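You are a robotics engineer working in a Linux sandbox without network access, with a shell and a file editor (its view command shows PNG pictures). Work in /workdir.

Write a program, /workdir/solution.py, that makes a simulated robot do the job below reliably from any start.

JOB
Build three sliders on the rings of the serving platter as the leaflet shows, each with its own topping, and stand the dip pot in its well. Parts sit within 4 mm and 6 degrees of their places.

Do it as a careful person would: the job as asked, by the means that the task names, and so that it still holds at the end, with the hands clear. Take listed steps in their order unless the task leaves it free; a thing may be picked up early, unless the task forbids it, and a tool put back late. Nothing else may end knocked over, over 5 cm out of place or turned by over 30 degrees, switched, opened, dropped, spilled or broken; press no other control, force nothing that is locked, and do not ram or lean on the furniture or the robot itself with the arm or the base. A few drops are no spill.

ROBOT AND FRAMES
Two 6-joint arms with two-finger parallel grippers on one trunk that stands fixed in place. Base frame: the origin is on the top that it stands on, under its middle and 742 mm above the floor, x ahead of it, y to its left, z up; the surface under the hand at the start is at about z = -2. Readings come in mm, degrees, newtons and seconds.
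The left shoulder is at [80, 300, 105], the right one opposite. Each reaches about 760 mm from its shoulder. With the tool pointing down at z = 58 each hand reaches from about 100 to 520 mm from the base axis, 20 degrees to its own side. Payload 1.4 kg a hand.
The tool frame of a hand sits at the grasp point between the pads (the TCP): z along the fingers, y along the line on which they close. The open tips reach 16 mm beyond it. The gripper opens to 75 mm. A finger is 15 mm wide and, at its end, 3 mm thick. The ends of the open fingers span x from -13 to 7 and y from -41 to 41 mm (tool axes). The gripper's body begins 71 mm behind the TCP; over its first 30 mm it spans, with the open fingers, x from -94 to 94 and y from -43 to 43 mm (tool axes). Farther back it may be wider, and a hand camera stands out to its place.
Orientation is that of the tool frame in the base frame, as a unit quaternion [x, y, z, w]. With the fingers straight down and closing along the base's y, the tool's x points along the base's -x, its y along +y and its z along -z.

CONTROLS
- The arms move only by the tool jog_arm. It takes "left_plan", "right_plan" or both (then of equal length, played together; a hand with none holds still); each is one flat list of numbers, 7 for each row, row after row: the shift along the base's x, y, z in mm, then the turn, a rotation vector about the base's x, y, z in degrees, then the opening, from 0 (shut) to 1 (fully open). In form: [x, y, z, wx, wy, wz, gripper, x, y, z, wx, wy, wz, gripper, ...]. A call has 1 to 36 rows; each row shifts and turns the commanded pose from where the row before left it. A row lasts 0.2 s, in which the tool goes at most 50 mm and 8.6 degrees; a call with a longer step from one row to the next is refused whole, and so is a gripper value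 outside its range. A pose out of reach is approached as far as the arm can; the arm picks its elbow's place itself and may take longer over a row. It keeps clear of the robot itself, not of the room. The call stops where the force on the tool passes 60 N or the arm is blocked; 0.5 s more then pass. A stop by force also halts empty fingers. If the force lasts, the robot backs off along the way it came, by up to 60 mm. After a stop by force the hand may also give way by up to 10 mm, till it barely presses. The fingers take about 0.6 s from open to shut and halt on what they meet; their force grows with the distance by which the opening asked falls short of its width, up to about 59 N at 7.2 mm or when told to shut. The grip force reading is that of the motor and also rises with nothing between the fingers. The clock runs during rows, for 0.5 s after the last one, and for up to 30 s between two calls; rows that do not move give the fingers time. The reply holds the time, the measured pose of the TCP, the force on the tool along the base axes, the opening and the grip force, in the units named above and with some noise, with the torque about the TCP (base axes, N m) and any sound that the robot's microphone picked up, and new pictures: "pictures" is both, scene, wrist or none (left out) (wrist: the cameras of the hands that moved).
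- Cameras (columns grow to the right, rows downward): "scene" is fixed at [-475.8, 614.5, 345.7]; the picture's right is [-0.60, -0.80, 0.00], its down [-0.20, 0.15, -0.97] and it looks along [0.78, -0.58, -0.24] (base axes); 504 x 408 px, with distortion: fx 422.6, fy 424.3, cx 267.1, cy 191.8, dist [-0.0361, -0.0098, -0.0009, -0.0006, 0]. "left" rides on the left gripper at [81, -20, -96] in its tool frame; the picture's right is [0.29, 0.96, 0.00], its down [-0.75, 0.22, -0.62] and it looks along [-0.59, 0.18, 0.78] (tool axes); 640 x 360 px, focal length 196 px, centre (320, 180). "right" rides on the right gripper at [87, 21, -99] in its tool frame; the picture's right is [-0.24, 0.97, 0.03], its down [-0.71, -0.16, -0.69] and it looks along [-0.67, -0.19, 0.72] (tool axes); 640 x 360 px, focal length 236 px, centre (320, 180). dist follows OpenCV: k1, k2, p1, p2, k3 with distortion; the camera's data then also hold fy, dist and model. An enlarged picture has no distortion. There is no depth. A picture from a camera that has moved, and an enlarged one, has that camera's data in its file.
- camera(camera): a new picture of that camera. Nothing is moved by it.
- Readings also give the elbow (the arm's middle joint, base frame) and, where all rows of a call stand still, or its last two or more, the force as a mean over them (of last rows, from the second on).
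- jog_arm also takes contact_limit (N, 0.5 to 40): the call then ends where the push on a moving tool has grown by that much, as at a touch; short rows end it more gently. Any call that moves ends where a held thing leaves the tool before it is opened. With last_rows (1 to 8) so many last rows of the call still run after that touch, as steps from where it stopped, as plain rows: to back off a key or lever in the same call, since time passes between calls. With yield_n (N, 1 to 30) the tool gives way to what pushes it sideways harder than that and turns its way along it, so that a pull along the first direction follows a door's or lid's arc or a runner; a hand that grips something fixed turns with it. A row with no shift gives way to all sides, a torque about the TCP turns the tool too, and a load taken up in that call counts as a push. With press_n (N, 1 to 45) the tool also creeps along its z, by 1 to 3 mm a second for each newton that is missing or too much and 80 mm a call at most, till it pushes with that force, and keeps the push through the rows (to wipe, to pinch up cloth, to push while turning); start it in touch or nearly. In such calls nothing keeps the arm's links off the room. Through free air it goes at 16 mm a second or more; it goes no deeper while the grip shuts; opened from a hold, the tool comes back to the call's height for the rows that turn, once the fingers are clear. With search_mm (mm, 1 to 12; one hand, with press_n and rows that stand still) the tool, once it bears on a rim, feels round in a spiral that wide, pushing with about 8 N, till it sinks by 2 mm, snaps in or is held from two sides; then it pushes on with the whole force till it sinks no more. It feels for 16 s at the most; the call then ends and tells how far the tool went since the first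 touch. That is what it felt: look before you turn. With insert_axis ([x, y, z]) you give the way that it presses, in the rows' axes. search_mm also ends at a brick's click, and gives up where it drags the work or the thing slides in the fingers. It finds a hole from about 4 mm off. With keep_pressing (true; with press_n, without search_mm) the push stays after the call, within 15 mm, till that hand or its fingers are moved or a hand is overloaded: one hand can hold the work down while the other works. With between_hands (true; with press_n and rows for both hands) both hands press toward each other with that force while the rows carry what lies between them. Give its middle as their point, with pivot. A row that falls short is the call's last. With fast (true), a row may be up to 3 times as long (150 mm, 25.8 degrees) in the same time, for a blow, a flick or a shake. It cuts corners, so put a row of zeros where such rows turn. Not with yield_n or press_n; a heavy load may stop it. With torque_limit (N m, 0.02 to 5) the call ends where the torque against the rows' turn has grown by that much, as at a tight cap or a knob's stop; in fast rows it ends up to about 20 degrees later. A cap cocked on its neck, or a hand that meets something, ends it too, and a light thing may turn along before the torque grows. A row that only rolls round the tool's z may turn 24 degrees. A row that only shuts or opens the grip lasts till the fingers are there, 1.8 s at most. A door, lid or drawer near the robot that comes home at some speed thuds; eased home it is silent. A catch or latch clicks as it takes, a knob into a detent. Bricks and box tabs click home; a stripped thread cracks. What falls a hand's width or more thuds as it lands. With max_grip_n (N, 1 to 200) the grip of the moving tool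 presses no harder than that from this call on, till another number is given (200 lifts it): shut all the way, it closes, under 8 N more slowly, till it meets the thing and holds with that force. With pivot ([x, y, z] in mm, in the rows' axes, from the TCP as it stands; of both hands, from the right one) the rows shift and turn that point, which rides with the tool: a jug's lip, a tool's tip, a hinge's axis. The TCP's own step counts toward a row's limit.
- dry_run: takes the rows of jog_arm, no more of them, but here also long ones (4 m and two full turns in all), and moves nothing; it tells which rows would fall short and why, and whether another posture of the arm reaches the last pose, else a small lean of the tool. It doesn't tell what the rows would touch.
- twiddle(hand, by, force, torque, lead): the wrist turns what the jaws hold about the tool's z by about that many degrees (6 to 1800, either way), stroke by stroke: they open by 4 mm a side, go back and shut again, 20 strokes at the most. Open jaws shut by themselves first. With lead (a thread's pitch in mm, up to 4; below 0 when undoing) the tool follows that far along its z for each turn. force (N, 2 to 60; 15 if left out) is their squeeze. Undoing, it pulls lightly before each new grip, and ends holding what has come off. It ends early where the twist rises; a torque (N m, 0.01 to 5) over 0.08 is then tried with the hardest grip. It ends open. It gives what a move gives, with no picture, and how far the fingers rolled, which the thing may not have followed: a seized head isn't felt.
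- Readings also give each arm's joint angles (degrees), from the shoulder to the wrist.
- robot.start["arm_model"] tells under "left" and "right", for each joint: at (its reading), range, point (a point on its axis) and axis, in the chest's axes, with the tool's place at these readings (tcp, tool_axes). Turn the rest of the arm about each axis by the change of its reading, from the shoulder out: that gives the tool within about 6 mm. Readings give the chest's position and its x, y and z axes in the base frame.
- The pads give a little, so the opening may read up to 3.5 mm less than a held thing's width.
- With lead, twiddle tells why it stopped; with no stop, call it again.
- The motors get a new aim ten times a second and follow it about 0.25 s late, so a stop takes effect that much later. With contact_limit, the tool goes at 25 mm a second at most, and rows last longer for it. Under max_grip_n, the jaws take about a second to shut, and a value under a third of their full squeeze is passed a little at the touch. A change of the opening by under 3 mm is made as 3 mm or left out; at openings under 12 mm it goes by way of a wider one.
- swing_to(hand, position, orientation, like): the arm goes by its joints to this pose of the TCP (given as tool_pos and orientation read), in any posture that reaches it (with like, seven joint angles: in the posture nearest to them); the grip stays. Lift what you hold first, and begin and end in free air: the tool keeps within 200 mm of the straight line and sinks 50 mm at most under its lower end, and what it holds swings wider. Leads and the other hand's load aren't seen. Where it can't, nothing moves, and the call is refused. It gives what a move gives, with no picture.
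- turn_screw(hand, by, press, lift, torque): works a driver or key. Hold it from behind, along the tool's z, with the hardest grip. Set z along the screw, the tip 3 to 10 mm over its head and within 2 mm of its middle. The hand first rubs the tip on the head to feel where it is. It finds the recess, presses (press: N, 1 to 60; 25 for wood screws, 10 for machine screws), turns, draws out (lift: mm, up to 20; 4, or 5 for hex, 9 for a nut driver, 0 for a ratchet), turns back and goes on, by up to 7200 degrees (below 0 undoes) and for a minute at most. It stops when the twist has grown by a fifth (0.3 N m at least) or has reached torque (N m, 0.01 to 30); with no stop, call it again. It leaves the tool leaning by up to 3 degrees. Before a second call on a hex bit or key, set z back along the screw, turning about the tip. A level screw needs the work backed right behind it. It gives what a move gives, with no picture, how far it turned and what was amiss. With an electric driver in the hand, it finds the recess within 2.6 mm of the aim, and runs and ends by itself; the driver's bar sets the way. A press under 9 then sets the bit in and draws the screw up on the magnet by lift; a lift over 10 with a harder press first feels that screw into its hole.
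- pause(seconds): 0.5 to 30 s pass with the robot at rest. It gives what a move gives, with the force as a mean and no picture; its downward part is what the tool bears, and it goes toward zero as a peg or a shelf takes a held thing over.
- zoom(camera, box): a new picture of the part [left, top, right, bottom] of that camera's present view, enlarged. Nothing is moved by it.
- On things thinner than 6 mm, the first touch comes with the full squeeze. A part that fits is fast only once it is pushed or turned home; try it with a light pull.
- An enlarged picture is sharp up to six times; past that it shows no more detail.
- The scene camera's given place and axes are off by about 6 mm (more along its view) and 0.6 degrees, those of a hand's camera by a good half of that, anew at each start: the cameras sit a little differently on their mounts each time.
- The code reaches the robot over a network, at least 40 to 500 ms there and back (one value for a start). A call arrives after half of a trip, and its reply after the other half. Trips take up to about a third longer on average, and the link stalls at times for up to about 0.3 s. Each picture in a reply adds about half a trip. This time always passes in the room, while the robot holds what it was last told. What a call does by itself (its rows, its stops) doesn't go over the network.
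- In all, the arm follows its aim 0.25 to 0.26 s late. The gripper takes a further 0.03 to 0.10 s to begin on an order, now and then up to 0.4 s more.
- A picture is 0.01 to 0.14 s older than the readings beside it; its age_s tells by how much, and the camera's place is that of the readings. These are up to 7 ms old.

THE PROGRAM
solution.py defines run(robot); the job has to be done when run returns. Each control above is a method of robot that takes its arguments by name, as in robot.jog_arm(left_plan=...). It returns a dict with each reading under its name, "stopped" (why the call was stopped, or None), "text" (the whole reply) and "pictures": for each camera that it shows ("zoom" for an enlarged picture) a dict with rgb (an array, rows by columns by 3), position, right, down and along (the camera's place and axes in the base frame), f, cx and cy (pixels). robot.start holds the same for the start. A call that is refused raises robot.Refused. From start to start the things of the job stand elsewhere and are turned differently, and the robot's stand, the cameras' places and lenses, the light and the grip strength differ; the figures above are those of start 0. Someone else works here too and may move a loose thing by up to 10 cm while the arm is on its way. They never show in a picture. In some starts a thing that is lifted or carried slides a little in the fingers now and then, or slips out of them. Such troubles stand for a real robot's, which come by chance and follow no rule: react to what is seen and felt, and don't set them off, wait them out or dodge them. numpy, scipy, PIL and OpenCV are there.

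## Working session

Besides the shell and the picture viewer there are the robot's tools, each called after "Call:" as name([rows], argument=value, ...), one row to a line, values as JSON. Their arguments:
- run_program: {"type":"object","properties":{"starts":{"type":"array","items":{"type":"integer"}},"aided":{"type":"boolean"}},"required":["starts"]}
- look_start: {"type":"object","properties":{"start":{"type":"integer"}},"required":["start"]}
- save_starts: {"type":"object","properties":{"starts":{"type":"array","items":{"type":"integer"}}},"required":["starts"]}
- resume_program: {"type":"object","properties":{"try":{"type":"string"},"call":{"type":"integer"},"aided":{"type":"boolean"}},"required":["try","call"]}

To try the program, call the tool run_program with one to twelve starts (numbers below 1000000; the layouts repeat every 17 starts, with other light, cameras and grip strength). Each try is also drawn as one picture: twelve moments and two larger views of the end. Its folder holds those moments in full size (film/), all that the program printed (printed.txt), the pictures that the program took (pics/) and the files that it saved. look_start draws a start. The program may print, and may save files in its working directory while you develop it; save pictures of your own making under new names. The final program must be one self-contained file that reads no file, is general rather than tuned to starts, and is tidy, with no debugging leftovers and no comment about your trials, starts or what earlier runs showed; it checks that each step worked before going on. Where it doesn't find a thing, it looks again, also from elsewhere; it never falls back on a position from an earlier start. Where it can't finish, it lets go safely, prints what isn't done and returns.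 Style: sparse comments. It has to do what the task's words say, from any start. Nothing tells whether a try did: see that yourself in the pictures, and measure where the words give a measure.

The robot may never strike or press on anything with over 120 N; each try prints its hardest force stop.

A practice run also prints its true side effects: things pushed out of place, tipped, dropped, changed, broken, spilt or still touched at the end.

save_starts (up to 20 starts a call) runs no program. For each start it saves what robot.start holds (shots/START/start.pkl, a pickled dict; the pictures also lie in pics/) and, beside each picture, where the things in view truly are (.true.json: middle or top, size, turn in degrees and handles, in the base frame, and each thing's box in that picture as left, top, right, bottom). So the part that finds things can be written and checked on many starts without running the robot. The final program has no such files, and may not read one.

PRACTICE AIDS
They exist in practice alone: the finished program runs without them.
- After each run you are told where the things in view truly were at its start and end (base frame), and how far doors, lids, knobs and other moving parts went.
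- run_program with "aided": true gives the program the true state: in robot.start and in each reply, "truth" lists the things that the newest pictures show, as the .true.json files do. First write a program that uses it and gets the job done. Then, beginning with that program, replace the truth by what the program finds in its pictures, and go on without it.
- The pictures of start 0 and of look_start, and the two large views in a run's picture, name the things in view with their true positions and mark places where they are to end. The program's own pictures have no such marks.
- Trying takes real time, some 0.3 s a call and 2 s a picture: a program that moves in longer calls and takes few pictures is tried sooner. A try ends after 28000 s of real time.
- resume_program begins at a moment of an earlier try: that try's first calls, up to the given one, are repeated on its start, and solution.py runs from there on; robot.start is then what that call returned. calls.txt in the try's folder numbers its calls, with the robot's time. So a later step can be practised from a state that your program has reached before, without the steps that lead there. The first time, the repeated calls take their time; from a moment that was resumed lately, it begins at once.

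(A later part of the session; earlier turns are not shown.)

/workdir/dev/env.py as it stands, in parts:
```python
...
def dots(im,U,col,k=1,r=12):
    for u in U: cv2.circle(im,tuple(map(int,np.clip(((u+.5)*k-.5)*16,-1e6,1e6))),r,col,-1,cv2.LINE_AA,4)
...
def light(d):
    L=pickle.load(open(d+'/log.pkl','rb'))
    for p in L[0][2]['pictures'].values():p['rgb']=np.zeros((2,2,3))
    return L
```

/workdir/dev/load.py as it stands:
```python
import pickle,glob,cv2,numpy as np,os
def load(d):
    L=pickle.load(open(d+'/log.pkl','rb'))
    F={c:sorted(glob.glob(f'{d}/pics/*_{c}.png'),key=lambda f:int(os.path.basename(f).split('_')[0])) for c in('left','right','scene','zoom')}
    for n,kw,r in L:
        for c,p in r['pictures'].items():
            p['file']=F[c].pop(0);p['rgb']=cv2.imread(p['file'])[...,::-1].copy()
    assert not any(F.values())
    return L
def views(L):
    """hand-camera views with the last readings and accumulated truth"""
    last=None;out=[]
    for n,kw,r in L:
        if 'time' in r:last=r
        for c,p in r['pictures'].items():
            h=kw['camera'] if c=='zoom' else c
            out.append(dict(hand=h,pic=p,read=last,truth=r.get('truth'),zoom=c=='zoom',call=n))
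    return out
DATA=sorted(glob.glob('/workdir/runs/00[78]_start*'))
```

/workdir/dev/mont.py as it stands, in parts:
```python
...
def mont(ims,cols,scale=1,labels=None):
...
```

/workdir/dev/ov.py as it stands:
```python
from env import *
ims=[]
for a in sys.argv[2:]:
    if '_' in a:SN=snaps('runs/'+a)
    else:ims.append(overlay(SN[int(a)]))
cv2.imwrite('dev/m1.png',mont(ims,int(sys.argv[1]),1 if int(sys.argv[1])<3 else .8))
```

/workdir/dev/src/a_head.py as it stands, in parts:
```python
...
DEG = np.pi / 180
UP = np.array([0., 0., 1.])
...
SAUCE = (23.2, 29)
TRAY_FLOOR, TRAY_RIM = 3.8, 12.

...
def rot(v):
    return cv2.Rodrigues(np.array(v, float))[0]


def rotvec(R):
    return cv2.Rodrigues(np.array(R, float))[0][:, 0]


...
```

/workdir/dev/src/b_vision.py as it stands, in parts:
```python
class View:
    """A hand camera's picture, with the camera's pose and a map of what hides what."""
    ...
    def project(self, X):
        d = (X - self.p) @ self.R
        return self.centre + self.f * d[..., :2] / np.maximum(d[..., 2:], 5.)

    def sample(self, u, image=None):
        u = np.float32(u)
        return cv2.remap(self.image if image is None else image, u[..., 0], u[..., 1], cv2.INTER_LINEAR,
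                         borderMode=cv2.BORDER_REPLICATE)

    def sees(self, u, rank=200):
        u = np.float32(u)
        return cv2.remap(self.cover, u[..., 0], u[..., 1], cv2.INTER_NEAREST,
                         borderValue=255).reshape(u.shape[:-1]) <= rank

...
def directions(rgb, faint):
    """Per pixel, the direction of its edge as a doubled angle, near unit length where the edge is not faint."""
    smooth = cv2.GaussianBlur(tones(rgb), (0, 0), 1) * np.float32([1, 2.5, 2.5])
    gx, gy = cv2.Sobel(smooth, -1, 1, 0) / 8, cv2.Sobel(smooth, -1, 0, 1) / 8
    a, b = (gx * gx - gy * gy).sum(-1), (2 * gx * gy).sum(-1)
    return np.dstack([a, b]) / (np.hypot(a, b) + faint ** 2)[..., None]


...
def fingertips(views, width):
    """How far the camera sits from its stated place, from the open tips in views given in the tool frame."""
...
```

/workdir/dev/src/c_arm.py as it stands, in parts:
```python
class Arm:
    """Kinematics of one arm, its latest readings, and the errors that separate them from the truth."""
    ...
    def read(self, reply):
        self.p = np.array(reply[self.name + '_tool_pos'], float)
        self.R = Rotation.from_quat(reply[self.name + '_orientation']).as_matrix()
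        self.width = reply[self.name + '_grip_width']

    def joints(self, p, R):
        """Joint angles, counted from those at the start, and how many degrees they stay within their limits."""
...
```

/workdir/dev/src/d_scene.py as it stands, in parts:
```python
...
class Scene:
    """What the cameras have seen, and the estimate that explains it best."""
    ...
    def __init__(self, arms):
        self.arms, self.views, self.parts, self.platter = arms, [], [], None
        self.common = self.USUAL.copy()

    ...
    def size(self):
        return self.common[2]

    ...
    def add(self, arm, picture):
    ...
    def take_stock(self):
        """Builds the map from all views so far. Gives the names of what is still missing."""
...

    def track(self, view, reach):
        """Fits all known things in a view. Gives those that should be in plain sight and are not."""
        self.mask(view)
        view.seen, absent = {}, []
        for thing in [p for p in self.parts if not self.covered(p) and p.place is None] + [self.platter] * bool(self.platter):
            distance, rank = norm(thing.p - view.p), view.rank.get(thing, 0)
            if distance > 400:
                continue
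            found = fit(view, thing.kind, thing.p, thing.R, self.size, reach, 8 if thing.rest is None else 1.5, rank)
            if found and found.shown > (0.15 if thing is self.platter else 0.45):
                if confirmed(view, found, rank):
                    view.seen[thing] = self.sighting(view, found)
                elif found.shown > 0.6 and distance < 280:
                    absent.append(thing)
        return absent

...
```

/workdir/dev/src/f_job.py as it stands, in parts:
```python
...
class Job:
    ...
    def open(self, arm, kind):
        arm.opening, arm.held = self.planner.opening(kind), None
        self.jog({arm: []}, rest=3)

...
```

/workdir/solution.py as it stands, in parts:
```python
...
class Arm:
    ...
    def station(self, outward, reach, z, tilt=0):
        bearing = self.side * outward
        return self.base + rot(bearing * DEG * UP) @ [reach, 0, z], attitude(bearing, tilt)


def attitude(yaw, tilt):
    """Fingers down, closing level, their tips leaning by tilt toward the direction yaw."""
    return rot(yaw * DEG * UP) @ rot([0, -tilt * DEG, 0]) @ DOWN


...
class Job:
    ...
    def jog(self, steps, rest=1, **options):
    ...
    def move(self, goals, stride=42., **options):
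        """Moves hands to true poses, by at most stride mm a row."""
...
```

```bash
cd /workdir && export OMP_NUM_THREADS=1 OPENBLAS_NUM_THREADS=1 && python3 - <<'E'
import sys;sys.path.insert(0,'dev');from ed import sub
sub('d','''    def track(self, view, reach):''','''    def find_trays(self):
        """The rims round the parts on either side of the platter, as middle, axes and half size."""
        for side in (-1, 1):
            P = np.array([part.p for part in self.parts if side * (part.p[1] - self.platter.p[1]) > 0])
            if not len(P):
                continue
            middle, t = np.r_[P.mean(0)[:2], self.common[0] + TRAY_RIM - 1], np.arange(-260, 261, 2.)
            X = middle + np.stack(np.broadcast_arrays(t[None], t[:, None], 0), -1)
            edges, total = 0, 1e-3
            for view in self.views:
                u = view.project(X)
                weight = view.sees(u, 0) * ((X - view.p) @ view.R[:, 2] > 50) * (250 / norm(X - view.p, axis=2)) ** 4
                edges, total = edges + directions(view.sample(u), 0.03) @ [1, 1j] * weight, total + weight
            best = 0, None
            for angle in np.arange(0, 90, 1.) * DEG:
                R, aligned = rot(angle * UP), np.real(edges / total * np.exp(-2j * angle))
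                turned = cv2.warpAffine(aligned, cv2.getRotationMatrix2D((130, 130), angle / DEG, 1), aligned.shape)
                low, high = ((P - middle) @ R).min(0) - 25, ((P - middle) @ R).max(0) + 25
                score, sides = 0, np.zeros((2, 3))
                for k, lines in enumerate((turned, -turned.T)):
                    profile = gaussian_filter1d(lines[(t > low[1 - k]) & (t < high[1 - k])].mean(0), 1)
                    for end, beyond in enumerate((low[k] - t, t - high[k])):
                        i = np.argmax((profile - beyond / 1000) * (beyond > 0))
                        score, sides[end, k] = score + profile[i], t[i]
                if score > best[0]:
                    best = score, (middle + R @ sides.mean(0), R, (sides[1] - sides[0]) / 2)
            print('tray', round(best[0], 2), best[1][0], best[1][2] * 2, rotvec(best[1][1])[2] / DEG)  #D
            if best[0] > 1:
                self.trays.append(best[1])

    def track(self, view, reach):''')
sub('d',"self.arms, self.views, self.parts, self.platter = arms, [], [], None","self.arms, self.views, self.parts, self.platter, self.trays = arms, [], [], None, []")
E
cat > dev/t17.py <<'E'
from env import *
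import io,contextlib
ims=[]
for d in DATA[int(sys.argv[1])::2]:
    L=load(d);V=views(L);t0=time.time()
    A={h:Arm(h,L[0][2]) for h in('left','right')};S=Scene(list(A.values()))
    with contextlib.redirect_stdout(io.StringIO()):
      for i in(14,15):
        a=A[V[i]['hand']];a.read(V[i]['read']);v=View(V[i]['pic']);v.p,v.R=a.stated_eye,a.eye_axes;dm,sc=fingertips([v],a.width);a.eye=a.stated_eye+dm;t0=min(t0,sc)
      for i in range(1,9):
        a=A[V[i]['hand']];a.read(V[i]['read']);S.add(a,V[i]['pic'])
      miss=S.take_stock()
    T={t['name']:t for v in V for t in v['truth'] or [] if 'tray' in t['name']}
    print(d[-3:],miss,round(t0,2),[(t['centre'],t['size'],t['yaw']%90) for t in sorted(T.values(),key=lambda t:t['centre'][1])]);S.find_trays();sys.stdout.flush()
E
python3 dev/t17.py 0 > /tmp/a0 & python3 dev/t17.py 1 > /tmp/a1; wait; cat /tmp/a0 /tmp/a1 | sed 's/\.0\b//g' | cut -c1-170
```

```text
102 [] 0.88 [([376, -276, 3], [253, 309, 11], 11), ([314, 381, 3], [253, 309, 11], 6)]
tray 3.05 [ 376.86 -279.82    9.82] [308. 250.   0.] 9.999999999999975
tray 3.66 [312.69 374.7    9.82] [310. 252.   0.] 4.999999999999993
104 ['dip pot', 'top bun'] 0.87 [([365, -496, 0], [269, 328, 12], 2), ([346, 134, 0], [269, 328, 12], 2)]
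tray 3.6 [ 365.1  -494.31    5.69] [324. 266.   0.] 0.9999999999999002
tray 3.5 [348.76 135.26   5.69] [328. 270.   0.] 2.99999999999968
106 [] 0.77 [([378, -250, 5], [257, 314, 11], 88), ([383, 398, 5], [257, 314, 11], 0)]
tray 3.07 [ 377.88 -250.31   12.56] [246. 312.   0.] 87.99999999999999
tray 3.55 [395.06 394.28  12.56] [316. 254.   0.] 0
108 [] 0.64 [([405, -328, 2], [266, 325, 12], 83), ([350, 360, 2], [266, 325, 12], 2)]
tray 3.21 [ 410.07 -329.08    9.55] [254. 324.   0.] 83
tray 3.59 [357.85 353.38   9.55] [326. 256.   0.] 1.999999999999765
110 ['dip pot'] 0.67 [([335, -212, 3], [269, 329, 12], 85), ([396, 415, 3], [269, 329, 12], 84)]
tray 3.49 [ 330.06 -211.6     7.3 ] [266. 322.   0.] 85
tray 3.77 [375.83 414.68   7.3 ] [272. 334.   0.] 85
112 [] 0 [([320, -377, -2], [264, 322, 12], 88), ([348, 252, -2], [264, 322, 12], 88)]
tray 2.71 [ 278.62 -380.73    6.46] [256. 400.   0.] 85
tray 3.42 [336.12 249.4    6.46] [262. 322.   0.] 87.99999999999999
114 [] 0.86 [([347, -312, -4], [255, 311, 11], 0), ([292, 309, -4], [255, 311, 11], 7)]
tray 2.58 [ 340.18 -310.4     6.71] [308. 240.   0.] 0
tray 3.54 [297.79 302.06   6.71] [308. 242.   0.] 7.99999999999998
116 [] 0.86 [([356, -386, -1], [257, 314, 11], 84), ([382, 297, -1], [257, 314, 11], 83)]
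tray 3.44 [ 342.83 -386.5    11.04] [252. 312.   0.] 84
tray 2.01 [370.29 199.27  11.04] [430. 324.   0.] 83
118 [] 0.75 [([335, -228, -1], [251, 307, 11], 3), ([297, 390, -1], [251, 307, 11], 5)]
tray 3.41 [ 313.61 -231.64    6.55] [302. 242.   0.] 2.99999999999968
tray 3.52 [291.73 386.92   6.55] [310. 252.   0.] 3.9999999999998583
103 [] 0.79 [([341, -341, -2], [253, 310, 11], 88), ([330, 338, -2], [253, 310, 11], 89)]
tray 3.45 [ 336.09 -342.91    8.38] [252. 310.   0.] 87.99999999999999
tray 3.46 [328.32 334.15   8.38] [254. 312.   0.] 89
105 ['dip pot'] 0.83 [([348, -538, 5], [263, 321, 12], 2), ([361, 108, 5], [263, 321, 12], 0)]
tray 2.79 [ 350.99 -528.23   11.18] [308. 258.   0.] 2.99999999999968
tray 3.31 [366.96 106.57  11.18] [330. 262.   0.] 0.9999999999999002
107 [] 0.89 [([352, -237, 5], [270, 330, 12], 6), ([275, 441, 5], [270, 330, 12], 7)]
tray 3.63 [ 342.07 -233.     12.86] [332. 270.   0.] 5.999999999999905
tray 3.74 [265.32 444.97  12.86] [330. 270.   0.] 6.9999999999999725
109 [] 0.77 [([332, -336, 2], [268, 328, 12], 86), ([375, 293, 2], [268, 328, 12], 86)]
tray 3.3 [ 330.54 -338.54   11.98] [258. 328.   0.] 86
tray 3.71 [372.07 292.68  11.98] [268. 330.   0.] 86
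111 [] 0.86 [([385, -395, -2], [264, 323, 12], 89), ([348, 246, -2], [264, 323, 12], 3)]
tray 3.19 [ 384.3  -393.71    5.8 ] [326. 258.   0.] 0
tray 3.52 [341.74 239.94   5.8 ] [324. 262.   0.] 2.99999999999968
113 [] 0.89 [([361, -206, 4], [262, 321, 12], 6), ([319, 427, 4], [262, 321, 12], 1)]
tray 3.6 [ 375.31 -201.41   11.28] [322. 262.   0.] 5.999999999999905
tray 3.54 [314.84 424.65  11.28] [322. 262.   0.] 0.9999999999999002
115 [] 0.87 [([341, -238, -3], [258, 315, 11], 82), ([419, 432, -3], [258, 315, 11], 83)]
tray 3.08 [ 330.58 -237.89    4.45] [254. 318.   0.] 82
tray 3.59 [431.96 438.35   4.45] [256. 318.   0.] 84
117 ['dip pot'] 0.75 [([397, -210, 1], [269, 329, 12], 7), ([318, 415, 1], [269, 329, 12], 7)]
tray 3.23 [ 391.54 -216.75    6.99] [320. 260.   0.] 6.9999999999999725
tray 3.35 [324.99 395.6    6.99] [326. 254.   0.] 6.9999999999999725
```

```bash
cd /workdir && export OMP_NUM_THREADS=1 OPENBLAS_NUM_THREADS=1 && python3 - <<'E'
import sys;sys.path.insert(0,'dev');from ed import sub
s=open('dev/src/d_scene.py').read()
a=s.index("            best = 0, None\n");b=s.index("            print('tray'")
s=s[:a]+'''            best = 0, None
            for angle in np.arange(180) * DEG:
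                R, aligned = rot(angle * UP), np.real(edges / total * np.exp(-2j * angle))
                turned = cv2.warpAffine(aligned, cv2.getRotationMatrix2D((130, 130), angle / DEG, 1), aligned.shape)
                low, high = ((P - middle) @ R).min(0) - 20, ((P - middle) @ R).max(0) + 20
                lines = [gaussian_filter1d(image[(t > low[k]) & (t < high[k])].mean(0), 1.5)
                         for k, image in ((1, turned), (0, -turned.T))]
                for half in np.outer(np.arange(0.88, 1.1, 0.01), TRAY):
                    scores = np.array([(np.interp(t - h, t, line) + np.interp(t + h, t, line)) * (t - h < a) * (t + h > b)
                                       for line, h, a, b in zip(lines, half, low, high)])
                    if scores.max(1).sum() > best[0]:
                        best = scores.max(1).sum(), (middle + R[:, :2] @ t[scores.argmax(1)], R, half)
'''+s[b:]
open('dev/src/d_scene.py','w').write(s)
sub('a',"TRAY_FLOOR, TRAY_RIM = 3.8, 12.","TRAY, TRAY_FLOOR, TRAY_RIM = np.array([162.5, 132.5, 0.]), 3.8, 12.")
E
python3 dev/t17.py 0 > /tmp/a0 & python3 dev/t17.py 1 > /tmp/a1; wait; cat /tmp/a0 /tmp/a1 | python3 -c "
import sys,re,ast
for l in sys.stdin:
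    if not l.startswith('tray'):T=ast.literal_eval(l[l.index('[(['):]);print();print(l[:3],end=' ')
    else:
        v=[float(x) for x in re.findall(r'-?\d+\.?\d*(?:e-?\d+)?',l)];t=T.pop(0);print('| %.1f dpos %.0f %.0f dsize %.0f dyaw %.0f'%(v[0],v[1]-t[0][0],v[2]-t[0][1],v[4]-t[1][1],(v[7]-t[2]+45)%90-45),end=' ')
"; echo; grep -A32 "PLAN bottom bun 2" runs/014_start1/out.txt | cut -c1-110 | tail -20;  python3 dev/ov.py 3 014_start1 31 32 33 34 65 67
```

```text
102 | 2.8 dpos -1 -3 dsize -4 dyaw -0 | 3.5 dpos -0 -6 dsize -0 dyaw -1 
104 | 3.5 dpos 0 3 dsize -3 dyaw -1 | 3.4 dpos 3 2 dsize 0 dyaw 1 
106 | 2.9 dpos -4 2 dsize -5 dyaw 1 | 3.4 dpos 10 -5 dsize 1 dyaw 0 
108 | 3.0 dpos 1 0 dsize -6 dyaw 0 | 3.4 dpos 7 -3 dsize 0 dyaw -0 
110 | 3.4 dpos -6 -1 dsize -7 dyaw -0 | 3.7 dpos -21 -0 dsize 6 dyaw 1 
112 | 2.4 dpos 5 -6 dsize -10 dyaw -1 | 3.2 dpos -13 -2 dsize -0 dyaw 0 
114 | 2.3 dpos -7 -2 dsize -6 dyaw 1 | 3.3 dpos 5 -2 dsize -6 dyaw 1 
116 | 3.2 dpos -13 -0 dsize -5 dyaw 0 | 1.1 dpos 28 204 dsize 11 dyaw -1 
118 | 3.2 dpos -22 -3 dsize -5 dyaw -0 | 3.4 dpos -4 -3 dsize 2 dyaw -1 
103 | 3.2 dpos -6 -2 dsize -1 dyaw 0 | 3.2 dpos -2 -5 dsize 2 dyaw 0 
105 | 2.5 dpos 3 11 dsize -12 dyaw 1 | 3.1 dpos 7 -0 dsize 4 dyaw 1 
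107 | 3.5 dpos -10 3 dsize 2 dyaw -0 | 3.6 dpos -11 3 dsize 2 dyaw -0 
109 | 2.9 dpos -1 1 dsize -3 dyaw 1 | 3.5 dpos -2 -0 dsize 0 dyaw 0 
111 | 2.9 dpos 0 4 dsize 2 dyaw 1 | 3.2 dpos -6 -7 dsize -1 dyaw -0 
113 | 3.4 dpos 13 3 dsize 1 dyaw -0 | 3.4 dpos -3 -3 dsize 1 dyaw -0 
115 | 2.8 dpos -10 -1 dsize 0 dyaw 0 | 3.4 dpos 12 6 dsize 4 dyaw 1 
117 | 3.0 dpos -6 -5 dsize -7 dyaw -0 | 3.1 dpos 7 -14 dsize -1 dyaw -0 
   held [-1.4 -0.6 19.1] 0.9809
   look 27 True [] absent [] [0. 0. 0.] 1.0333
   held [-0.  -0.2 19. ] [-5.4  1.4 -0. ] 0.97 52.4
      travel [ 233.8 -347.8   46.1] [ 0.5 -0.2  0.4] 52.4
      travel [299.9 -80.3  50.4] [-0.3 -0.1 -0. ] 52.4
   look 28 False ['tom', 'pla'] absent [] [ 0.9  0.2 -0.5] 1.0327
   look 29 True ['pla'] absent [] [ 0.7  0.  -0.3] 1.0324
   held [-0.2 -0.1 19.2] [ 0.4 -0.9  0. ] 0.94 52.4
      lower [-0.8 -0.8  5.8] [-0.5  0.3  0.2]
      lower [-0.4  0.9 -1.3] [-0.2  0.2  0.5]
   look 30 False ['tom', 'pla'] absent [] [ 0.4 -0.3 -0.3] 1.032
   look 31 True ['pla'] absent [] [ 0.3 -0.3 -0.2] 1.0318
   held [-0.1 -0.  19.2] [ 0.6  1.1 -0. ] 0.97 52.4
      lower [-1.6 -0.3 -0.3] [0.5 0.6 0.3]
      lower [ 0.5 -0.2 -0.2] [0.2 0.1 0.2]
   release bottom bun [ 0.5 -0.2  0.1]
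   look 32 True ['pla'] absent [] [-0.2  0.2 -0.1] 1.0317
   look 33 False ['tom', 'pla'] absent [] [ 0.2  0.5 -0.5] 1.0316
   look 34 True ['pla'] absent [] [ 0.1  0.4 -0.3] 1.0316
   placed bottom bun [-0.   0.  -0.2]
```

View /workdir/dev/m1.png

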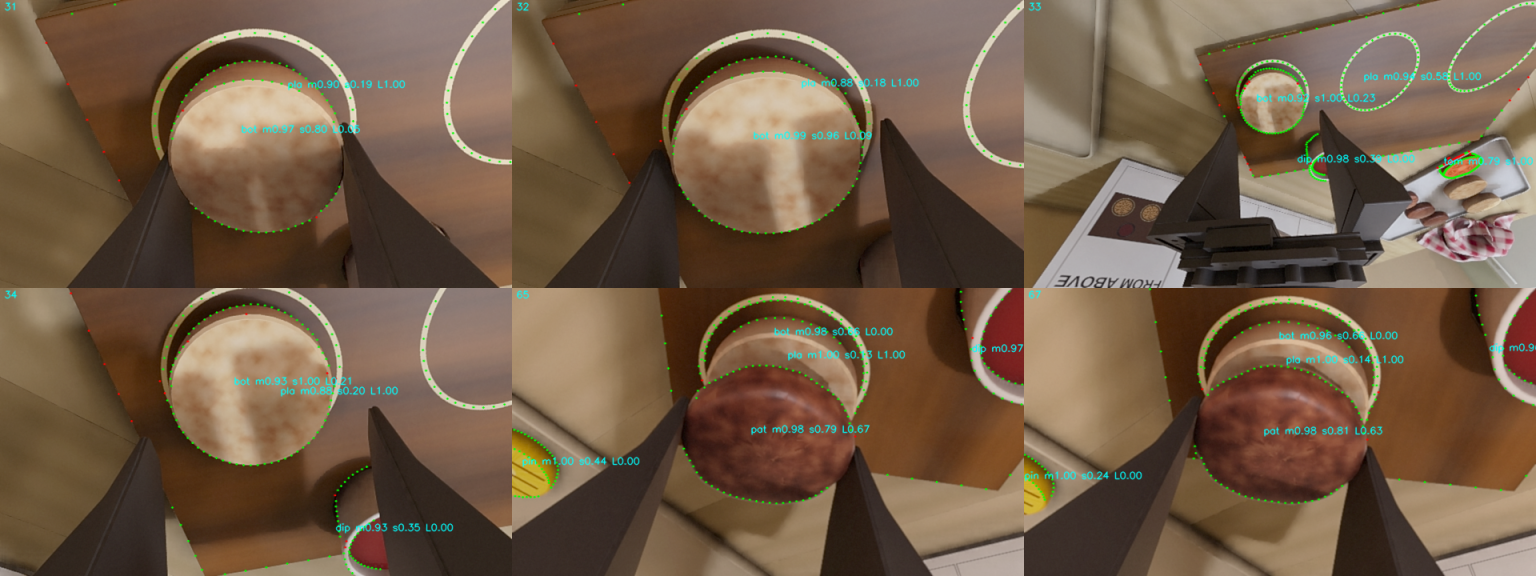

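```bash
cd /workdir && cat > dev/tr.py <<'E'
# tr.py RUN x y [radius]: truth over time of things near x,y
import sys,pickle,numpy as np
d=sys.argv[1];L=pickle.load(open(d+'/log.pkl','rb'));SN={s['call']:s['n'] for s in pickle.load(open(d+'/snap.pkl','rb'))};c=np.array(sys.argv[2:4],float);last=None
for i,(n,kw,r) in enumerate(L):
    if r['pictures'] and r.get('truth'):
        b=[(t['name'][:3],[int(v) for v in t['centre']],t['tilt']) for t in r['truth'] if 'centre' in t and np.linalg.norm(t['centre'][:2]-c)<float((sys.argv+[30])[4])]
        if b and b!=last:print('call',i,'look',SN.get(i),*b);last=b
E
python3 dev/tr.py runs/014_start1 302 -80;grep -A32 "PLAN patty 2" runs/014_start1/out.txt | cut -c1-110 | tail -20; grep -h -A12 '"serving' shots/1/pics/*scene.true.json | tr -d ' \n' | cut -c1-300
```

```text
call 61 look 28 ('bot', [302, -76, 39], 5)
call 62 look 29 ('bot', [301, -76, 39], 5)
call 65 look 30 ('bot', [299, -76, 24], 6)
call 70 look 32 ('bot', [300, -76, 19], 0)
call 147 look 64 ('bot', [300, -76, 19], 0) ('fri', [297, -75, 53], 3)
call 151 look 66 ('bot', [300, -76, 19], 0) ('fri', [300, -78, 43], 0)
call 156 look 68 ('bot', [304, -81, 19], 0) ('fri', [301, -77, 35], 0)
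call 213 look 92 ('bot', [304, -81, 19], 0) ('fri', [301, -77, 34], 0)
   look 63 True ['pat'] absent [] [-0.3 -0.2  0.1] 1.0309
   held [ 0.4  0.2 18.9] [2.5 0.3 0. ] 0.96 56.6
      travel [339.6 257.4  77.2] [ 0.8 -0.2  1.4] 56.6
      travel [296.  -77.   75.2] [1.3 1.8 2.5] 56.6
      travel [296. -77.  69.] [-1.6  1.5 -0.7] 56.6
   look 64 False ['pin', 'pla'] absent [] [-0.6  0.4  0. ] 1.0319
   look 65 True [] absent [] [0. 0. 0.] 1.0319
   held [-0.4 -0.2 20.1] [-1.5  2.2  0. ] 0.97 56.6
      lower [-2.9 -0.4  3.9] [-0.4  0.7 -0.8]
      lower [ 1.1 -1.2  3.3] [-0.  -0.3 -0.4]
   look 66 False ['pin', 'pla'] absent [] [-0.2  0.1 -0.2] 1.0318
   look 67 True [] absent [] [0. 0. 0.] 1.0318
   held [ 0.7 -0.7 18.7] [1.2 0.9 0. ] 1.0 56.6
      lower [-2.2  3.8 -2.4] [ 1.2  0.6 -0.1]
      lower [ 0.5  0.  -2.4] [ 0.3 -0.  -0. ]
   release patty [0.5 0.  0.6]
   look 68 True [] absent [] [0. 0. 0.] 1.0318
   look 69 False ['pin', 'pla'] absent [] [-0.5  0.  -0.4] 1.0318
   look 70 True [] absent [] [0. 0. 0.] 1.0318
   placed patty [ 0.1  0.  -0.1]
{"time_s":0.0,"things":[{"name":"servingplatter","centre":[251.0,17.0,2.0],"size":[305.0,163.0,18.0],"yaw":-44.0,"tilt":0,"foot_top_z":[-7.0,11.0],"box":[212,193,289,269]},{"name":"bottombun","centre":[255.0,424.0,5.0],"size":[59.0,59.0,16.0],"yaw":77.0,"tilt":0,"foot_top_z":[-3.0,13.0],"box":[112,3
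```

```bash
cd /workdir && export OMP_NUM_THREADS=1 OPENBLAS_NUM_THREADS=1 && cat dev/t16.py && cat > dev/fr.py <<'E'
from env import *
def moves(d):
    L=light(d);out={}
    for h in('left','right'):
        a=Arm(h,L[0][2]);cp,cR=a.p.copy(),a.R.copy();q=a.joints(a.p,a.R)[0];c=q.copy();M=[];seg=0
        for i,(n,kw,r) in enumerate(L[1:]):
            if n!='jog_arm' or h+'_plan' not in kw or 'time' not in r:continue
            rows=np.reshape(kw[h+'_plan'],(-1,7))
            for row in rows:cp=cp+row[:3];cR=rot(row[3:6]*DEG)@cR
            a.read(r);q1=a.joints(a.p,a.R)[0]
            if r['stopped']:cp,cR=a.p.copy(),a.R.copy();seg+=1
            c1=a.joints(cp,cR)[0]
            M.append(dict(i=i+1,q0=q/DEG,q1=q1/DEG,c0=c/DEG,c1=c1/DEG,seg=seg,stop=bool(r['stopped']),n=len(rows),d=rows[:,:3].sum(0),p=a.p,F=r[h+'_ft_force']));q,c=q1,c1
        out[h]=M
    return out
if __name__=='__main__':
    for m in moves(sys.argv[1])[sys.argv[2]][int(sys.argv[3]):int(sys.argv[4])]:
        print('%3d %d'%(m['i'],m['seg']),' | '.join('%6.2f %6.2f e%5.2f'%(m['c1'][j]-m['c0'][j],m['q1'][j]-m['q0'][j],m['c1'][j]-m['q1'][j]) for j in range(5)))
E
python3 dev/fr.py runs/014_start1 left 46 100
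```

```text
from env import *
L=light(sys.argv[1]);h=sys.argv[2]
a=Arm(h,L[0][2]);p,R=a.p,a.R;q0=np.zeros(6);c0=q0
for i,(n,kw,r) in enumerate(L[:int(sys.argv[3])]):
    if h+'_plan' in kw:
        rows=np.reshape(kw[h+'_plan'],(-1,7))
        for row in rows:p=p+row[:3];R=rot(row[3:6]*DEG)@R
        a.read(r);q=a.joints(a.p,a.R)[0]/DEG;c=a.joints(p,R)[0]/DEG
        f=lambda v:' '.join(f'{x:6.2f}' for x in v)
        print(f'{i:3d} {len(rows):2d} dq',f(q-q0),'| c-q',f(c-q),'| f',f(r[h+'_ft_force']));q0=q
138 1  -0.14  -0.01 e 0.02 |   0.26   0.23 e 0.32 |   0.42   0.33 e 0.03 |  -0.75  -0.67 e-0.44 |  -0.18   0.01 e-0.06
140 1   0.00  -0.05 e 0.08 |   0.00   0.00 e 0.32 |   0.00  -0.03 e 0.06 |   0.00   0.03 e-0.47 |   0.00   0.00 e-0.06
142 1   0.01   0.03 e 0.05 |  -1.72  -1.36 e-0.04 |  -2.92  -2.61 e-0.25 |   4.67   3.86 e 0.35 |   0.00   0.01 e-0.07
144 1   0.01   0.03 e 0.03 |  -2.42  -2.42 e-0.04 |  -6.97  -7.31 e 0.09 |   9.46   9.73 e 0.08 |   0.00   0.00 e-0.07
145 1  47.48  47.17 e 0.34 |  35.68  34.58 e 1.07 | -50.29 -48.98 e-1.21 |  13.67  12.80 e 0.94 |  -3.88  -3.80 e-0.16
146 1   0.25   0.35 e 0.24 |   0.99   1.24 e 0.82 |   0.28   0.01 e-0.94 |  -0.62   0.13 e 0.19 |  -0.10  -0.02 e-0.25
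149 1   0.97   1.05 e 0.16 |   0.66   0.36 e 1.13 |   1.00   1.43 e-1.37 |  -1.63  -1.71 e 0.27 |   2.69   1.82 e 0.63
150 1  -0.08  -0.02 e 0.10 |   0.30   0.52 e 0.92 |  -0.52  -0.74 e-1.14 |   0.16  -0.02 e 0.46 |   0.87   1.04 e 0.46
153 1   0.00   0.02 e 0.09 |  -1.87  -1.43 e 0.48 |   4.70   4.47 e-0.91 |  -4.24  -3.09 e-0.69 |   0.11   0.18 e 0.39
154 1  -0.01  -0.00 e 0.08 |  -0.37  -0.04 e 0.15 |   0.67   0.09 e-0.33 |  -1.66  -1.18 e-1.17 |  -0.06   0.08 e 0.26
155 1   0.00  -0.05 e 0.13 |   0.00   0.02 e 0.13 |   0.00   0.04 e-0.36 |   0.00  -0.11 e-1.06 |   0.00  -0.11 e 0.37
157 1  -0.06  -0.04 e 0.11 |   0.11  -0.23 e 0.47 |  -7.02  -6.34 e-1.05 |   6.96   5.07 e 0.83 |  -0.01   0.12 e 0.23
160 1 -63.81 -63.73 e 0.02 | -25.70 -25.27 e 0.03 |  40.90  39.95 e-0.10 |  -1.92  -1.21 e 0.11 |   0.89   1.32 e-0.19
161 1  -0.15  -0.27 e 0.14 |   0.92   1.26 e-0.30 |   3.74   2.87 e 0.77 |  -4.90  -4.13 e-0.66 |  -0.39  -0.11 e-0.48
163 1   0.03   0.06 e 0.11 |   0.81   0.64 e-0.13 |   3.51   3.68 e 0.60 |  -4.59  -4.63 e-0.62 |  -0.30  -0.48 e-0.30
165 1  -0.05  -0.04 e 0.10 |   1.28   1.11 e 0.04 |   2.10   2.38 e 0.32 |  -3.34  -3.73 e-0.24 |   0.09   0.11 e-0.31
166 1  -0.02   0.04 e 0.04 |   0.44   0.70 e-0.22 |   0.20   0.03 e 0.48 |  -0.38  -0.27 e-0.34 |  -0.01  -0.08 e-0.24
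168 1   0.00  -0.07 e 0.12 |   0.00  -0.15 e-0.07 |   0.00   0.23 e 0.25 |   0.00  -0.31 e-0.03 |   0.00  -0.02 e-0.22
170 1   0.03  -0.15 e 0.30 |  -1.56  -1.58 e-0.05 |  -2.78  -2.05 e-0.48 |   4.38   3.52 e 0.83 |  -0.00  -0.00 e-0.22
172 1   0.05   0.32 e 0.03 |  -2.18  -2.22 e-0.00 |  -6.61  -6.44 e-0.65 |   8.88   8.66 e 1.05 |  -0.00  -0.00 e-0.22
173 1  67.23  67.25 e 0.02 |  12.54  12.27 e 0.27 | -17.84 -18.44 e-0.05 |   4.18   4.88 e 0.35 |  -1.44  -1.42 e-0.24
174 1  -0.11  -0.12 e 0.02 |   0.09   0.04 e 0.32 |   1.96   1.93 e-0.03 |  -1.89  -1.21 e-0.33 |  -0.03  -0.03 e-0.24
177 1   0.33   0.27 e 0.09 |   2.66   2.46 e 0.52 |  -0.58  -0.22 e-0.39 |  -0.95  -0.95 e-0.33 |   0.68   0.20 e 0.24
180 1  -0.29  -0.22 e 0.01 |   1.87   1.70 e 0.69 |  -1.54  -1.28 e-0.65 |   1.14   0.19 e 0.61 |  -0.48  -0.07 e-0.17
181 1  -0.07  -0.00 e-0.06 |   0.19   0.56 e 0.32 |  -0.11  -0.75 e-0.01 |   0.78   1.10 e 0.29 |  -0.41  -0.24 e-0.34
182 1  -0.07  -0.05 e-0.07 |  -0.38  -0.18 e 0.11 |   0.59   0.58 e 0.00 |  -0.27  -0.10 e 0.13 |  -0.17  -0.16 e-0.35
183 1  -0.01  -0.03 e-0.06 |  -0.11   0.05 e-0.05 |   0.39   0.28 e 0.11 |  -0.64  -0.08 e-0.44 |  -0.01  -0.01 e-0.35
184 1   0.01  -0.02 e-0.02 |  -0.16  -0.23 e 0.02 |   0.12   0.34 e-0.10 |  -0.58  -0.67 e-0.35 |   0.00  -0.08 e-0.27
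185 1   0.00   0.01 e-0.03 |   0.00   0.02 e-0.01 |   0.00  -0.01 e-0.09 |   0.00  -0.01 e-0.34 |   0.00  -0.00 e-0.27
187 1  -0.07  -0.28 e 0.18 |  -0.89  -0.67 e-0.22 |  -5.50  -5.61 e 0.02 |   6.45   5.88 e 0.23 |   0.00  -0.02 e-0.24
190 1 -81.59 -81.16 e-0.25 | -11.48 -11.93 e 0.23 |  16.71  16.73 e-0.01 |  -7.19  -6.61 e-0.35 |   2.41   1.81 e 0.36
191 1  -0.13  -0.26 e-0.12 |   1.48   1.63 e 0.08 |   3.23   2.67 e 0.55 |  -4.91  -4.43 e-0.83 |   0.59   0.68 e 0.27
193 1   0.12   0.06 e-0.05 |   0.91   1.02 e-0.03 |   3.32   3.30 e 0.58 |  -4.12  -4.43 e-0.52 |  -0.07  -0.02 e 0.23
195 1   0.01  -0.13 e 0.09 |   0.90   0.61 e 0.27 |   2.28   2.49 e 0.38 |  -3.00  -2.85 e-0.67 |  -0.19  -0.07 e 0.11
196 1   0.13   0.18 e 0.04 |   0.54   0.61 e 0.20 |   0.28   0.22 e 0.44 |  -0.90  -0.94 e-0.62 |  -0.12  -0.02 e 0.01
198 1   0.00   0.09 e-0.05 |   0.00   0.08 e 0.11 |   0.00   0.10 e 0.34 |   0.00  -0.07 e-0.55 |   0.00   0.02 e-0.01
200 1   0.04  -0.05 e 0.05 |  -1.45  -1.18 e-0.16 |  -2.76  -2.31 e-0.10 |   4.26   3.49 e 0.21 |  -0.00   0.00 e-0.01
202 1   0.06  -0.11 e 0.21 |  -1.57  -1.63 e-0.09 |  -4.60  -4.49 e-0.21 |   6.23   5.90 e 0.54 |  -0.00  -0.04 e 0.03
203 1  91.08  91.06 e 0.22 | -12.93 -13.00 e-0.02 |  14.27  13.99 e 0.06 |  -2.09  -1.43 e-0.12 |   3.24   2.73 e 0.55
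206 1  -3.44  -3.30 e 0.09 |   1.27   1.04 e 0.21 |   2.42   2.11 e 0.38 |  -3.83  -3.36 e-0.59 |  -5.06  -3.96 e-0.55
207 1  -0.12  -0.17 e 0.14 |   0.51   0.38 e 0.34 |   0.85   0.84 e 0.39 |  -1.24  -1.25 e-0.57 |  -1.09  -1.17 e-0.47
210 1  -0.12   0.03 e-0.01 |   1.56   1.30 e 0.60 |  -1.02  -0.51 e-0.12 |   1.09   0.45 e 0.08 |  -0.06   0.05 e-0.57
211 1  -0.13  -0.47 e 0.33 |   0.44   0.75 e 0.29 |  -0.07  -0.59 e 0.40 |   0.03   0.54 e-0.44 |  -0.11  -0.40 e-0.28
212 1   0.00   0.15 e 0.18 |   0.00   0.02 e 0.28 |   0.00   0.23 e 0.17 |   0.00  -0.09 e-0.34 |   0.00   0.03 e-0.31
214 1  -0.11   0.05 e 0.01 |  -1.76  -1.74 e 0.25 |  -4.99  -4.77 e-0.05 |   6.82   6.35 e 0.13 |   0.00  -0.04 e-0.27
```

```bash
cd /workdir && cat > dev/probe_fric.py <<'E'

def build(self):
    rng=np.random.default_rng(1);A=self.arms
    def go(rows,rest=1):self.jog({a:[list(r) for r in rows] for a in A},rest=rest)
    for st in [(10,200,110,0),(0,330,110,0),(0,440,130,20)]:
        self.move({a:a.station(*st) for a in A})
        def rec(tag,f,n):
            P=[]
            for _ in range(n):
                f();P.append([np.r_[a.p,rotvec(a.R@attitude(0,st[3]).T)/DEG] for a in A])
            P=np.array(P);print(st[1],'%-14s'%tag,'sd',P.std(0).round(2).tolist(),'mean z',P.mean(0)[:,2])
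        go([],3)
        rec('zero1',lambda:go([],1),6)
        rec('zero10',lambda:go([],10),6)
        def away():
            d=np.r_[rng.normal(0,3,3),rng.normal(0,1,3)];go([d]);return -d
        rec('back',lambda:go([away()]),10)
        rec('back rest8',lambda:go([away()],8),10)
        rec('back slow',lambda:go([away()/10]*10),10)
        z=np.eye(6)[2]
        rec('from above5',lambda:go([away()+5*z,0*z]+[-z]*5),10)
        def dith(v,amps):
            pos=np.r_[0,[a*(-1)**i for i,a in enumerate(amps)],0];go([away()]+[s*np.array(v) for s in np.diff(pos)])
        rec('dither z',lambda:dith([0,0,1,0,0,0],[4,3.3,2.6,2,1.5,1,.5]),10)
        rec('dither rot',lambda:dith([0,0,0,1,1,0],[2,1.6,1.2,.9,.7,.5,.3,.15]),10)
Job.build=build
E
cat dev/src/*.py dev/probe_fric.py dev/logger.py > solution.py
```

```text
(no output)
```

Call:
run_program(starts=[1], aided=true)

```text
start 1: the program ran to its end; ended at 724 s after 402 calls; force stops 0; side effects: none; picture: runs/016_start1/film.png
truly, at the start (base frame, mm): serving platter middle [251.0, 17.0, 2.0], turned -44.0 degrees; bottom bun middle [255.0, 424.0, 5.0], turned 77.0 degrees; fried patty middle [345.0, 416.0, 4.0], turned -91.0 degrees; tomato slice middle [233.0, 242.0, 2.0], turned -155.0 degrees; sesame top bun middle [419.0, 279.0, 11.0], turned 18.0 degrees; bottom bun middle [253.0, 317.0, 5.0], turned 155.0 degrees; fried patty middle [344.0, 337.0, 4.0], turned -41.0 degrees; onion slice middle [254.0, -417.0, 2.0], turned -42.0 degrees; sesame top bun middle [337.0, -340.0, 11.0], turned 169.0 degrees; bottom bun middle [237.0, -343.0, 5.0], turned -175.0 degrees; fried patty middle [342.0, 259.0, 4.0], turned 9.0 degrees; pineapple slice middle [260.0, -259.0,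 2.0], turned 8.0 degrees; sesame top bun middle [338.0, -428.0, 11.0], turned -91.0 degrees; dip pot middle [372.0, -265.0, 15.0], turned 100.0 degrees; cream tray middle [341.0, -341.0, -2.0], turned -92.0 degrees; white tray middle [330.0, 338.0, -2.0], turned -91.0 degrees
truly, at the end (base frame, mm): serving platter middle [251.0, 17.0, 2.0], turned -44.0 degrees; bottom bun middle [255.0, 424.0, 5.0], turned 77.0 degrees; fried patty middle [345.0, 416.0, 4.0], turned -91.0 degrees; tomato slice middle [233.0, 242.0, 2.0], turned -155.0 degrees; sesame top bun middle [419.0, 279.0, 11.0], turned 18.0 degrees; bottom bun middle [253.0, 317.0, 5.0], turned 155.0 degrees; fried patty middle [344.0, 337.0, 4.0], turned -41.0 degrees; onion slice middle [254.0, -417.0, 2.0], turned -42.0 degrees; sesame top bun middle [337.0, -340.0, 11.0], turned 169.0 degrees; bottom bun middle [237.0, -343.0, 5.0], turned -175.0 degrees; fried patty middle [342.0, 259.0, 4.0], turned 9.0 degrees; pineapple slice middle [260.0, -259.0, 2.0], turned 8.0 degrees; sesame top bun middle [338.0, -428.0, 11.0], turned -91.0 degrees; dip pot middle [372.0, -265.0, 15.0], turned 100.0 degrees; cream tray middle [341.0, -341.0, -2.0], turned -92.0 degrees; white tray middle [330.0, 338.0, -2.0], turned -91.0 degrees
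1, 0.42, 1.44, 0.05, 0.32, 0.17]] mean z [130.6 129.5]
The platter is complete.
```

```bash
cd /workdir && cat runs/016_start1/out.txt
```

```text
200 zero1          sd [[0.04, 0.0, 0.0, 0.0, 0.0, 0.0], [0.0, 0.0, 0.0, 0.0, 0.0, 0.0]] mean z [108.8 110.2]
200 zero10         sd [[0.0, 0.0, 0.0, 0.0, 0.0, 0.0], [0.0, 0.0, 0.0, 0.0, 0.0, 0.0]] mean z [108.8 110.2]
200 back           sd [[0.59, 0.8, 1.08, 0.39, 0.19, 0.36], [1.23, 1.11, 0.8, 0.37, 0.2, 0.35]] mean z [109.8 109.8]
200 back rest8     sd [[0.63, 0.79, 0.92, 0.26, 0.28, 0.38], [0.91, 0.54, 0.74, 0.21, 0.19, 0.28]] mean z [110.2 109.9]
200 back slow      sd [[1.07, 1.0, 0.26, 0.31, 0.31, 0.35], [1.19, 0.72, 0.62, 0.24, 0.37, 0.3]] mean z [109.8 109.8]
200 from above5    sd [[0.75, 0.77, 0.74, 0.26, 0.1, 0.32], [0.49, 0.85, 0.57, 0.24, 0.15, 0.31]] mean z [111.2 110.8]
200 dither z       sd [[0.66, 1.15, 0.52, 0.38, 0.18, 0.27], [0.76, 0.49, 0.44, 0.35, 0.25, 0.25]] mean z [110.2 110.2]
200 dither rot     sd [[0.74, 0.47, 0.46, 0.09, 0.15, 0.23], [0.68, 0.43, 0.45, 0.14, 0.16, 0.17]] mean z [110.2 110.3]
330 zero1          sd [[0.0, 0.0, 0.0, 0.0, 0.0, 0.0], [0.0, 0.0, 0.0, 0.0, 0.0, 0.0]] mean z [109.1 110. ]
330 zero10         sd [[0.0, 0.0, 0.0, 0.0, 0.0, 0.0], [0.05, 0.0, 0.0, 0.0, 0.0, 0.0]] mean z [109.1 110. ]
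330 back           sd [[1.09, 0.66, 0.93, 0.27, 0.32, 0.35], [1.21, 0.99, 0.78, 0.3, 0.43, 0.28]] mean z [109.4 110.5]
330 back rest8     sd [[1.05, 0.72, 0.28, 0.32, 0.33, 0.36], [0.65, 0.83, 0.44, 0.24, 0.21, 0.4]] mean z [110.  109.9]
330 back slow      sd [[1.01, 1.0, 0.7, 0.41, 0.46, 0.36], [1.06, 1.04, 0.5, 0.37, 0.49, 0.29]] mean z [109.8 109.7]
330 from above5    sd [[0.33, 0.4, 0.89, 0.14, 0.19, 0.43], [0.81, 0.74, 1.12, 0.12, 0.2, 0.33]] mean z [109.8 110.6]
330 dither z       sd [[0.9, 0.76, 0.79, 0.34, 0.27, 0.49], [0.68, 0.96, 0.86, 0.32, 0.28, 0.43]] mean z [108.7 109.5]
330 dither rot     sd [[0.66, 0.48, 0.57, 0.07, 0.12, 0.21], [0.63, 0.67, 0.52, 0.07, 0.12, 0.11]] mean z [109.3 109.8]
440 zero1          sd [[0.0, 0.0, 0.0, 0.0, 0.0, 0.0], [0.0, 0.0, 0.0, 0.0, 0.0, 0.0]] mean z [130.3 129.8]
440 zero10         sd [[0.0, 0.0, 0.0, 0.0, 0.0, 0.0], [0.0, 0.0, 0.0, 0.0, 0.0, 0.0]] mean z [130.3 129.8]
440 back           sd [[1.63, 1.19, 1.8, 0.29, 0.5, 0.33], [1.47, 0.98, 1.77, 0.29, 0.5, 0.36]] mean z [130.6 129.7]
440 back rest8     sd [[1.45, 0.95, 1.18, 0.28, 0.53, 0.45], [1.25, 0.95, 1.41, 0.26, 0.46, 0.37]] mean z [130.4 129.6]
440 back slow      sd [[1.27, 0.96, 1.61, 0.28, 0.45, 0.38], [1.56, 1.35, 1.72, 0.37, 0.53, 0.41]] mean z [129.1 128.5]
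440 from above5    sd [[0.53, 0.85, 1.22, 0.28, 0.15, 0.43], [0.7, 0.8, 1.91, 0.21, 0.29, 0.46]] mean z [131.  129.8]
440 dither z       sd [[1.36, 0.52, 1.53, 0.17, 0.34, 0.43], [1.67, 0.82, 1.38, 0.22, 0.45, 0.32]] mean z [130.4 129.9]
440 dither rot     sd [[0.93, 0.7, 1.29, 0.08, 0.26, 0.26], [1.1, 0.42, 1.44, 0.05, 0.32, 0.17]] mean z [130.6 129.5]
The platter is complete.
```

```bash
cd /workdir && export OMP_NUM_THREADS=1 OPENBLAS_NUM_THREADS=1 && cat > dev/t18.py <<'E'
from fr import *
M=moves('runs/016_start1')
ims=[]
for h in M:
  D=np.array([m['c1']-m['c0'] for m in M[h]]);E=np.array([m['c1']-m['q1'] for m in M[h]]);E0=np.array([m['c0']-m['q0'] for m in M[h]]);N=np.array([m['n'] for m in M[h]]);r=np.array([m['p'][0] for m in M[h]])
  ok=(np.abs(D).max(1)>0)&np.isin(N,(2,9,11))
  for j in range(6):
    im=np.full((260,260,3),255,np.uint8);cv2.line(im,(0,130),(260,130),(200,)*3);cv2.line(im,(130,0),(130,260),(200,)*3);cv2.rectangle(im,(0,0),(259,259),(0,0,0))
    for k in np.where(ok)[0]:dots(im,[np.array([130+50*(E0[k,j]+D[k,j]),130-100*E[k,j]])],(255,0,0) if r[k]<300 else (0,150,0) if r[k]<450 else (0,0,255),1,24)
    ims.append(im)
cv2.imwrite('dev/m1.png',mont(ims,6,1))
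E
python3 dev/t18.py
```

```text
(no output)
```

View /workdir/dev/m1.png

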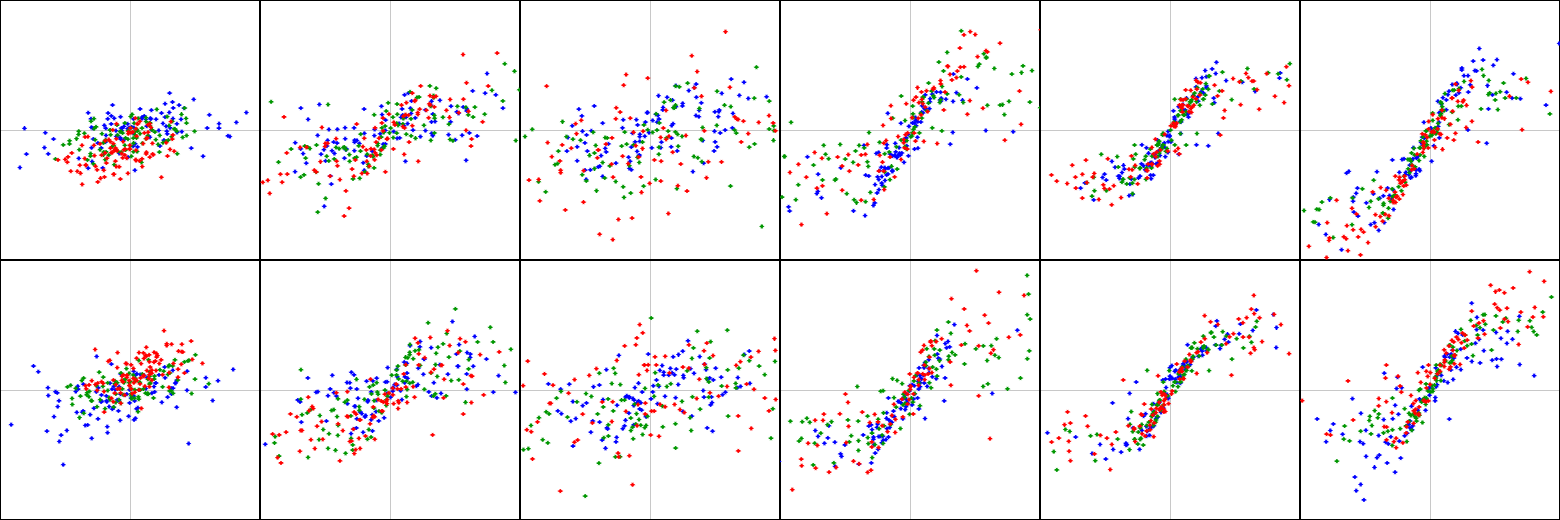

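```bash
cd /workdir && cat > dev/probe_fric.py <<'E'

def build(self):
    rng=np.random.default_rng(1);A=self.arms
    def go(rows,rest=1,**k):self.jog({a:[list(r) for r in rows] for a in A},rest=rest,**k)
    z=np.eye(6)[2]
    for st in [(0,400,130,0)]:
        def rec(tag,f,n=14):
            self.move({a:a.station(*st) for a in A});go([-3*z])
            P=[]
            for _ in range(n):
                f();P.append([np.r_[a.p,rotvec(a.R@attitude(0,st[3]).T)/DEG] for a in A])
            P=np.diff(np.array(P),axis=0)[...,:3];print('%-14s'%tag,'sd',P.std((0,1)).round(2).tolist(),'mean',P.mean((0,1)).round(2).tolist(),P[:,0,2])
        for s in(.003,.03,.1,.3,1,2):
            rec(f'1x{s}',lambda:go([-s*z]))
        rec('1x1 rest0',lambda:go([-z],0))
        rec('4x.25',lambda:go([-z/4]*4))
        rec('10x.1',lambda:go([-z/10]*10))
        rec('30x.03',lambda:go([-z/30]*30))
        rec('contact',lambda:go([-z],contact_limit=20))
        rec('fast',lambda:go([-z],fast=True))
        rec('roll',lambda:go([[0,0,0,0,0,1]]))
Job.build=build
E
cat dev/src/*.py dev/probe_fric.py dev/logger.py > solution.py
```

```text
(no output)
```

Call:
run_program(starts=[1], aided=true)

```text
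start 1: the program ran to its end; ended at 349 s after 208 calls; force stops 0; side effects: none; picture: runs/017_start1/film.png
truly, at the start (base frame, mm): serving platter middle [251.0, 17.0, 2.0], turned -44.0 degrees; bottom bun middle [255.0, 424.0, 5.0], turned 77.0 degrees; fried patty middle [345.0, 416.0, 4.0], turned -91.0 degrees; tomato slice middle [233.0, 242.0, 2.0], turned -155.0 degrees; sesame top bun middle [419.0, 279.0, 11.0], turned 18.0 degrees; bottom bun middle [253.0, 317.0, 5.0], turned 155.0 degrees; fried patty middle [344.0, 337.0, 4.0], turned -41.0 degrees; onion slice middle [254.0, -417.0, 2.0], turned -42.0 degrees; sesame top bun middle [337.0, -340.0, 11.0], turned 169.0 degrees; bottom bun middle [237.0, -343.0, 5.0], turned -175.0 degrees; fried patty middle [342.0, 259.0, 4.0], turned 9.0 degrees; pineapple slice middle [260.0, -259.0, 2.0], turned 8.0 degrees; sesame top bun middle [338.0, -428.0, 11.0], turned -91.0 degrees; dip pot middle [372.0, -265.0, 15.0], turned 100.0 degrees; cream tray middle [341.0, -341.0, -2.0], turned -92.0 degrees; white tray middle [330.0, 338.0, -2.0], turned -91.0 degrees
truly, at the end (base frame, mm): serving platter middle [251.0, 17.0, 2.0], turned -44.0 degrees; bottom bun middle [255.0, 424.0, 5.0], turned 77.0 degrees; fried patty middle [345.0, 416.0, 4.0], turned -91.0 degrees; tomato slice middle [233.0, 242.0, 2.0], turned -155.0 degrees; sesame top bun middle [419.0, 279.0, 11.0], turned 18.0 degrees; bottom bun middle [253.0, 317.0, 5.0], turned 155.0 degrees; fried patty middle [344.0, 337.0, 4.0], turned -41.0 degrees; onion slice middle [254.0, -417.0, 2.0], turned -42.0 degrees; sesame top bun middle [337.0, -340.0, 11.0], turned 169.0 degrees; bottom bun middle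 [237.0, -343.0, 5.0], turned -175.0 degrees; fried patty middle [342.0, 259.0, 4.0], turned 9.0 degrees; pineapple slice middle [260.0, -259.0, 2.0], turned 8.0 degrees; sesame top bun middle [338.0, -428.0, 11.0], turned -91.0 degrees; dip pot middle [372.0, -265.0, 15.0], turned 100.0 degrees; cream tray middle [341.0, -341.0, -2.0], turned -92.0 degrees; white tray middle [330.0, 338.0, -2.0], turned -91.0 degrees
1.5  1.  -0.2 -1.8  0.1 -0.7  0.2  0.  -0.1  0.   0.3]
The platter is complete.
```

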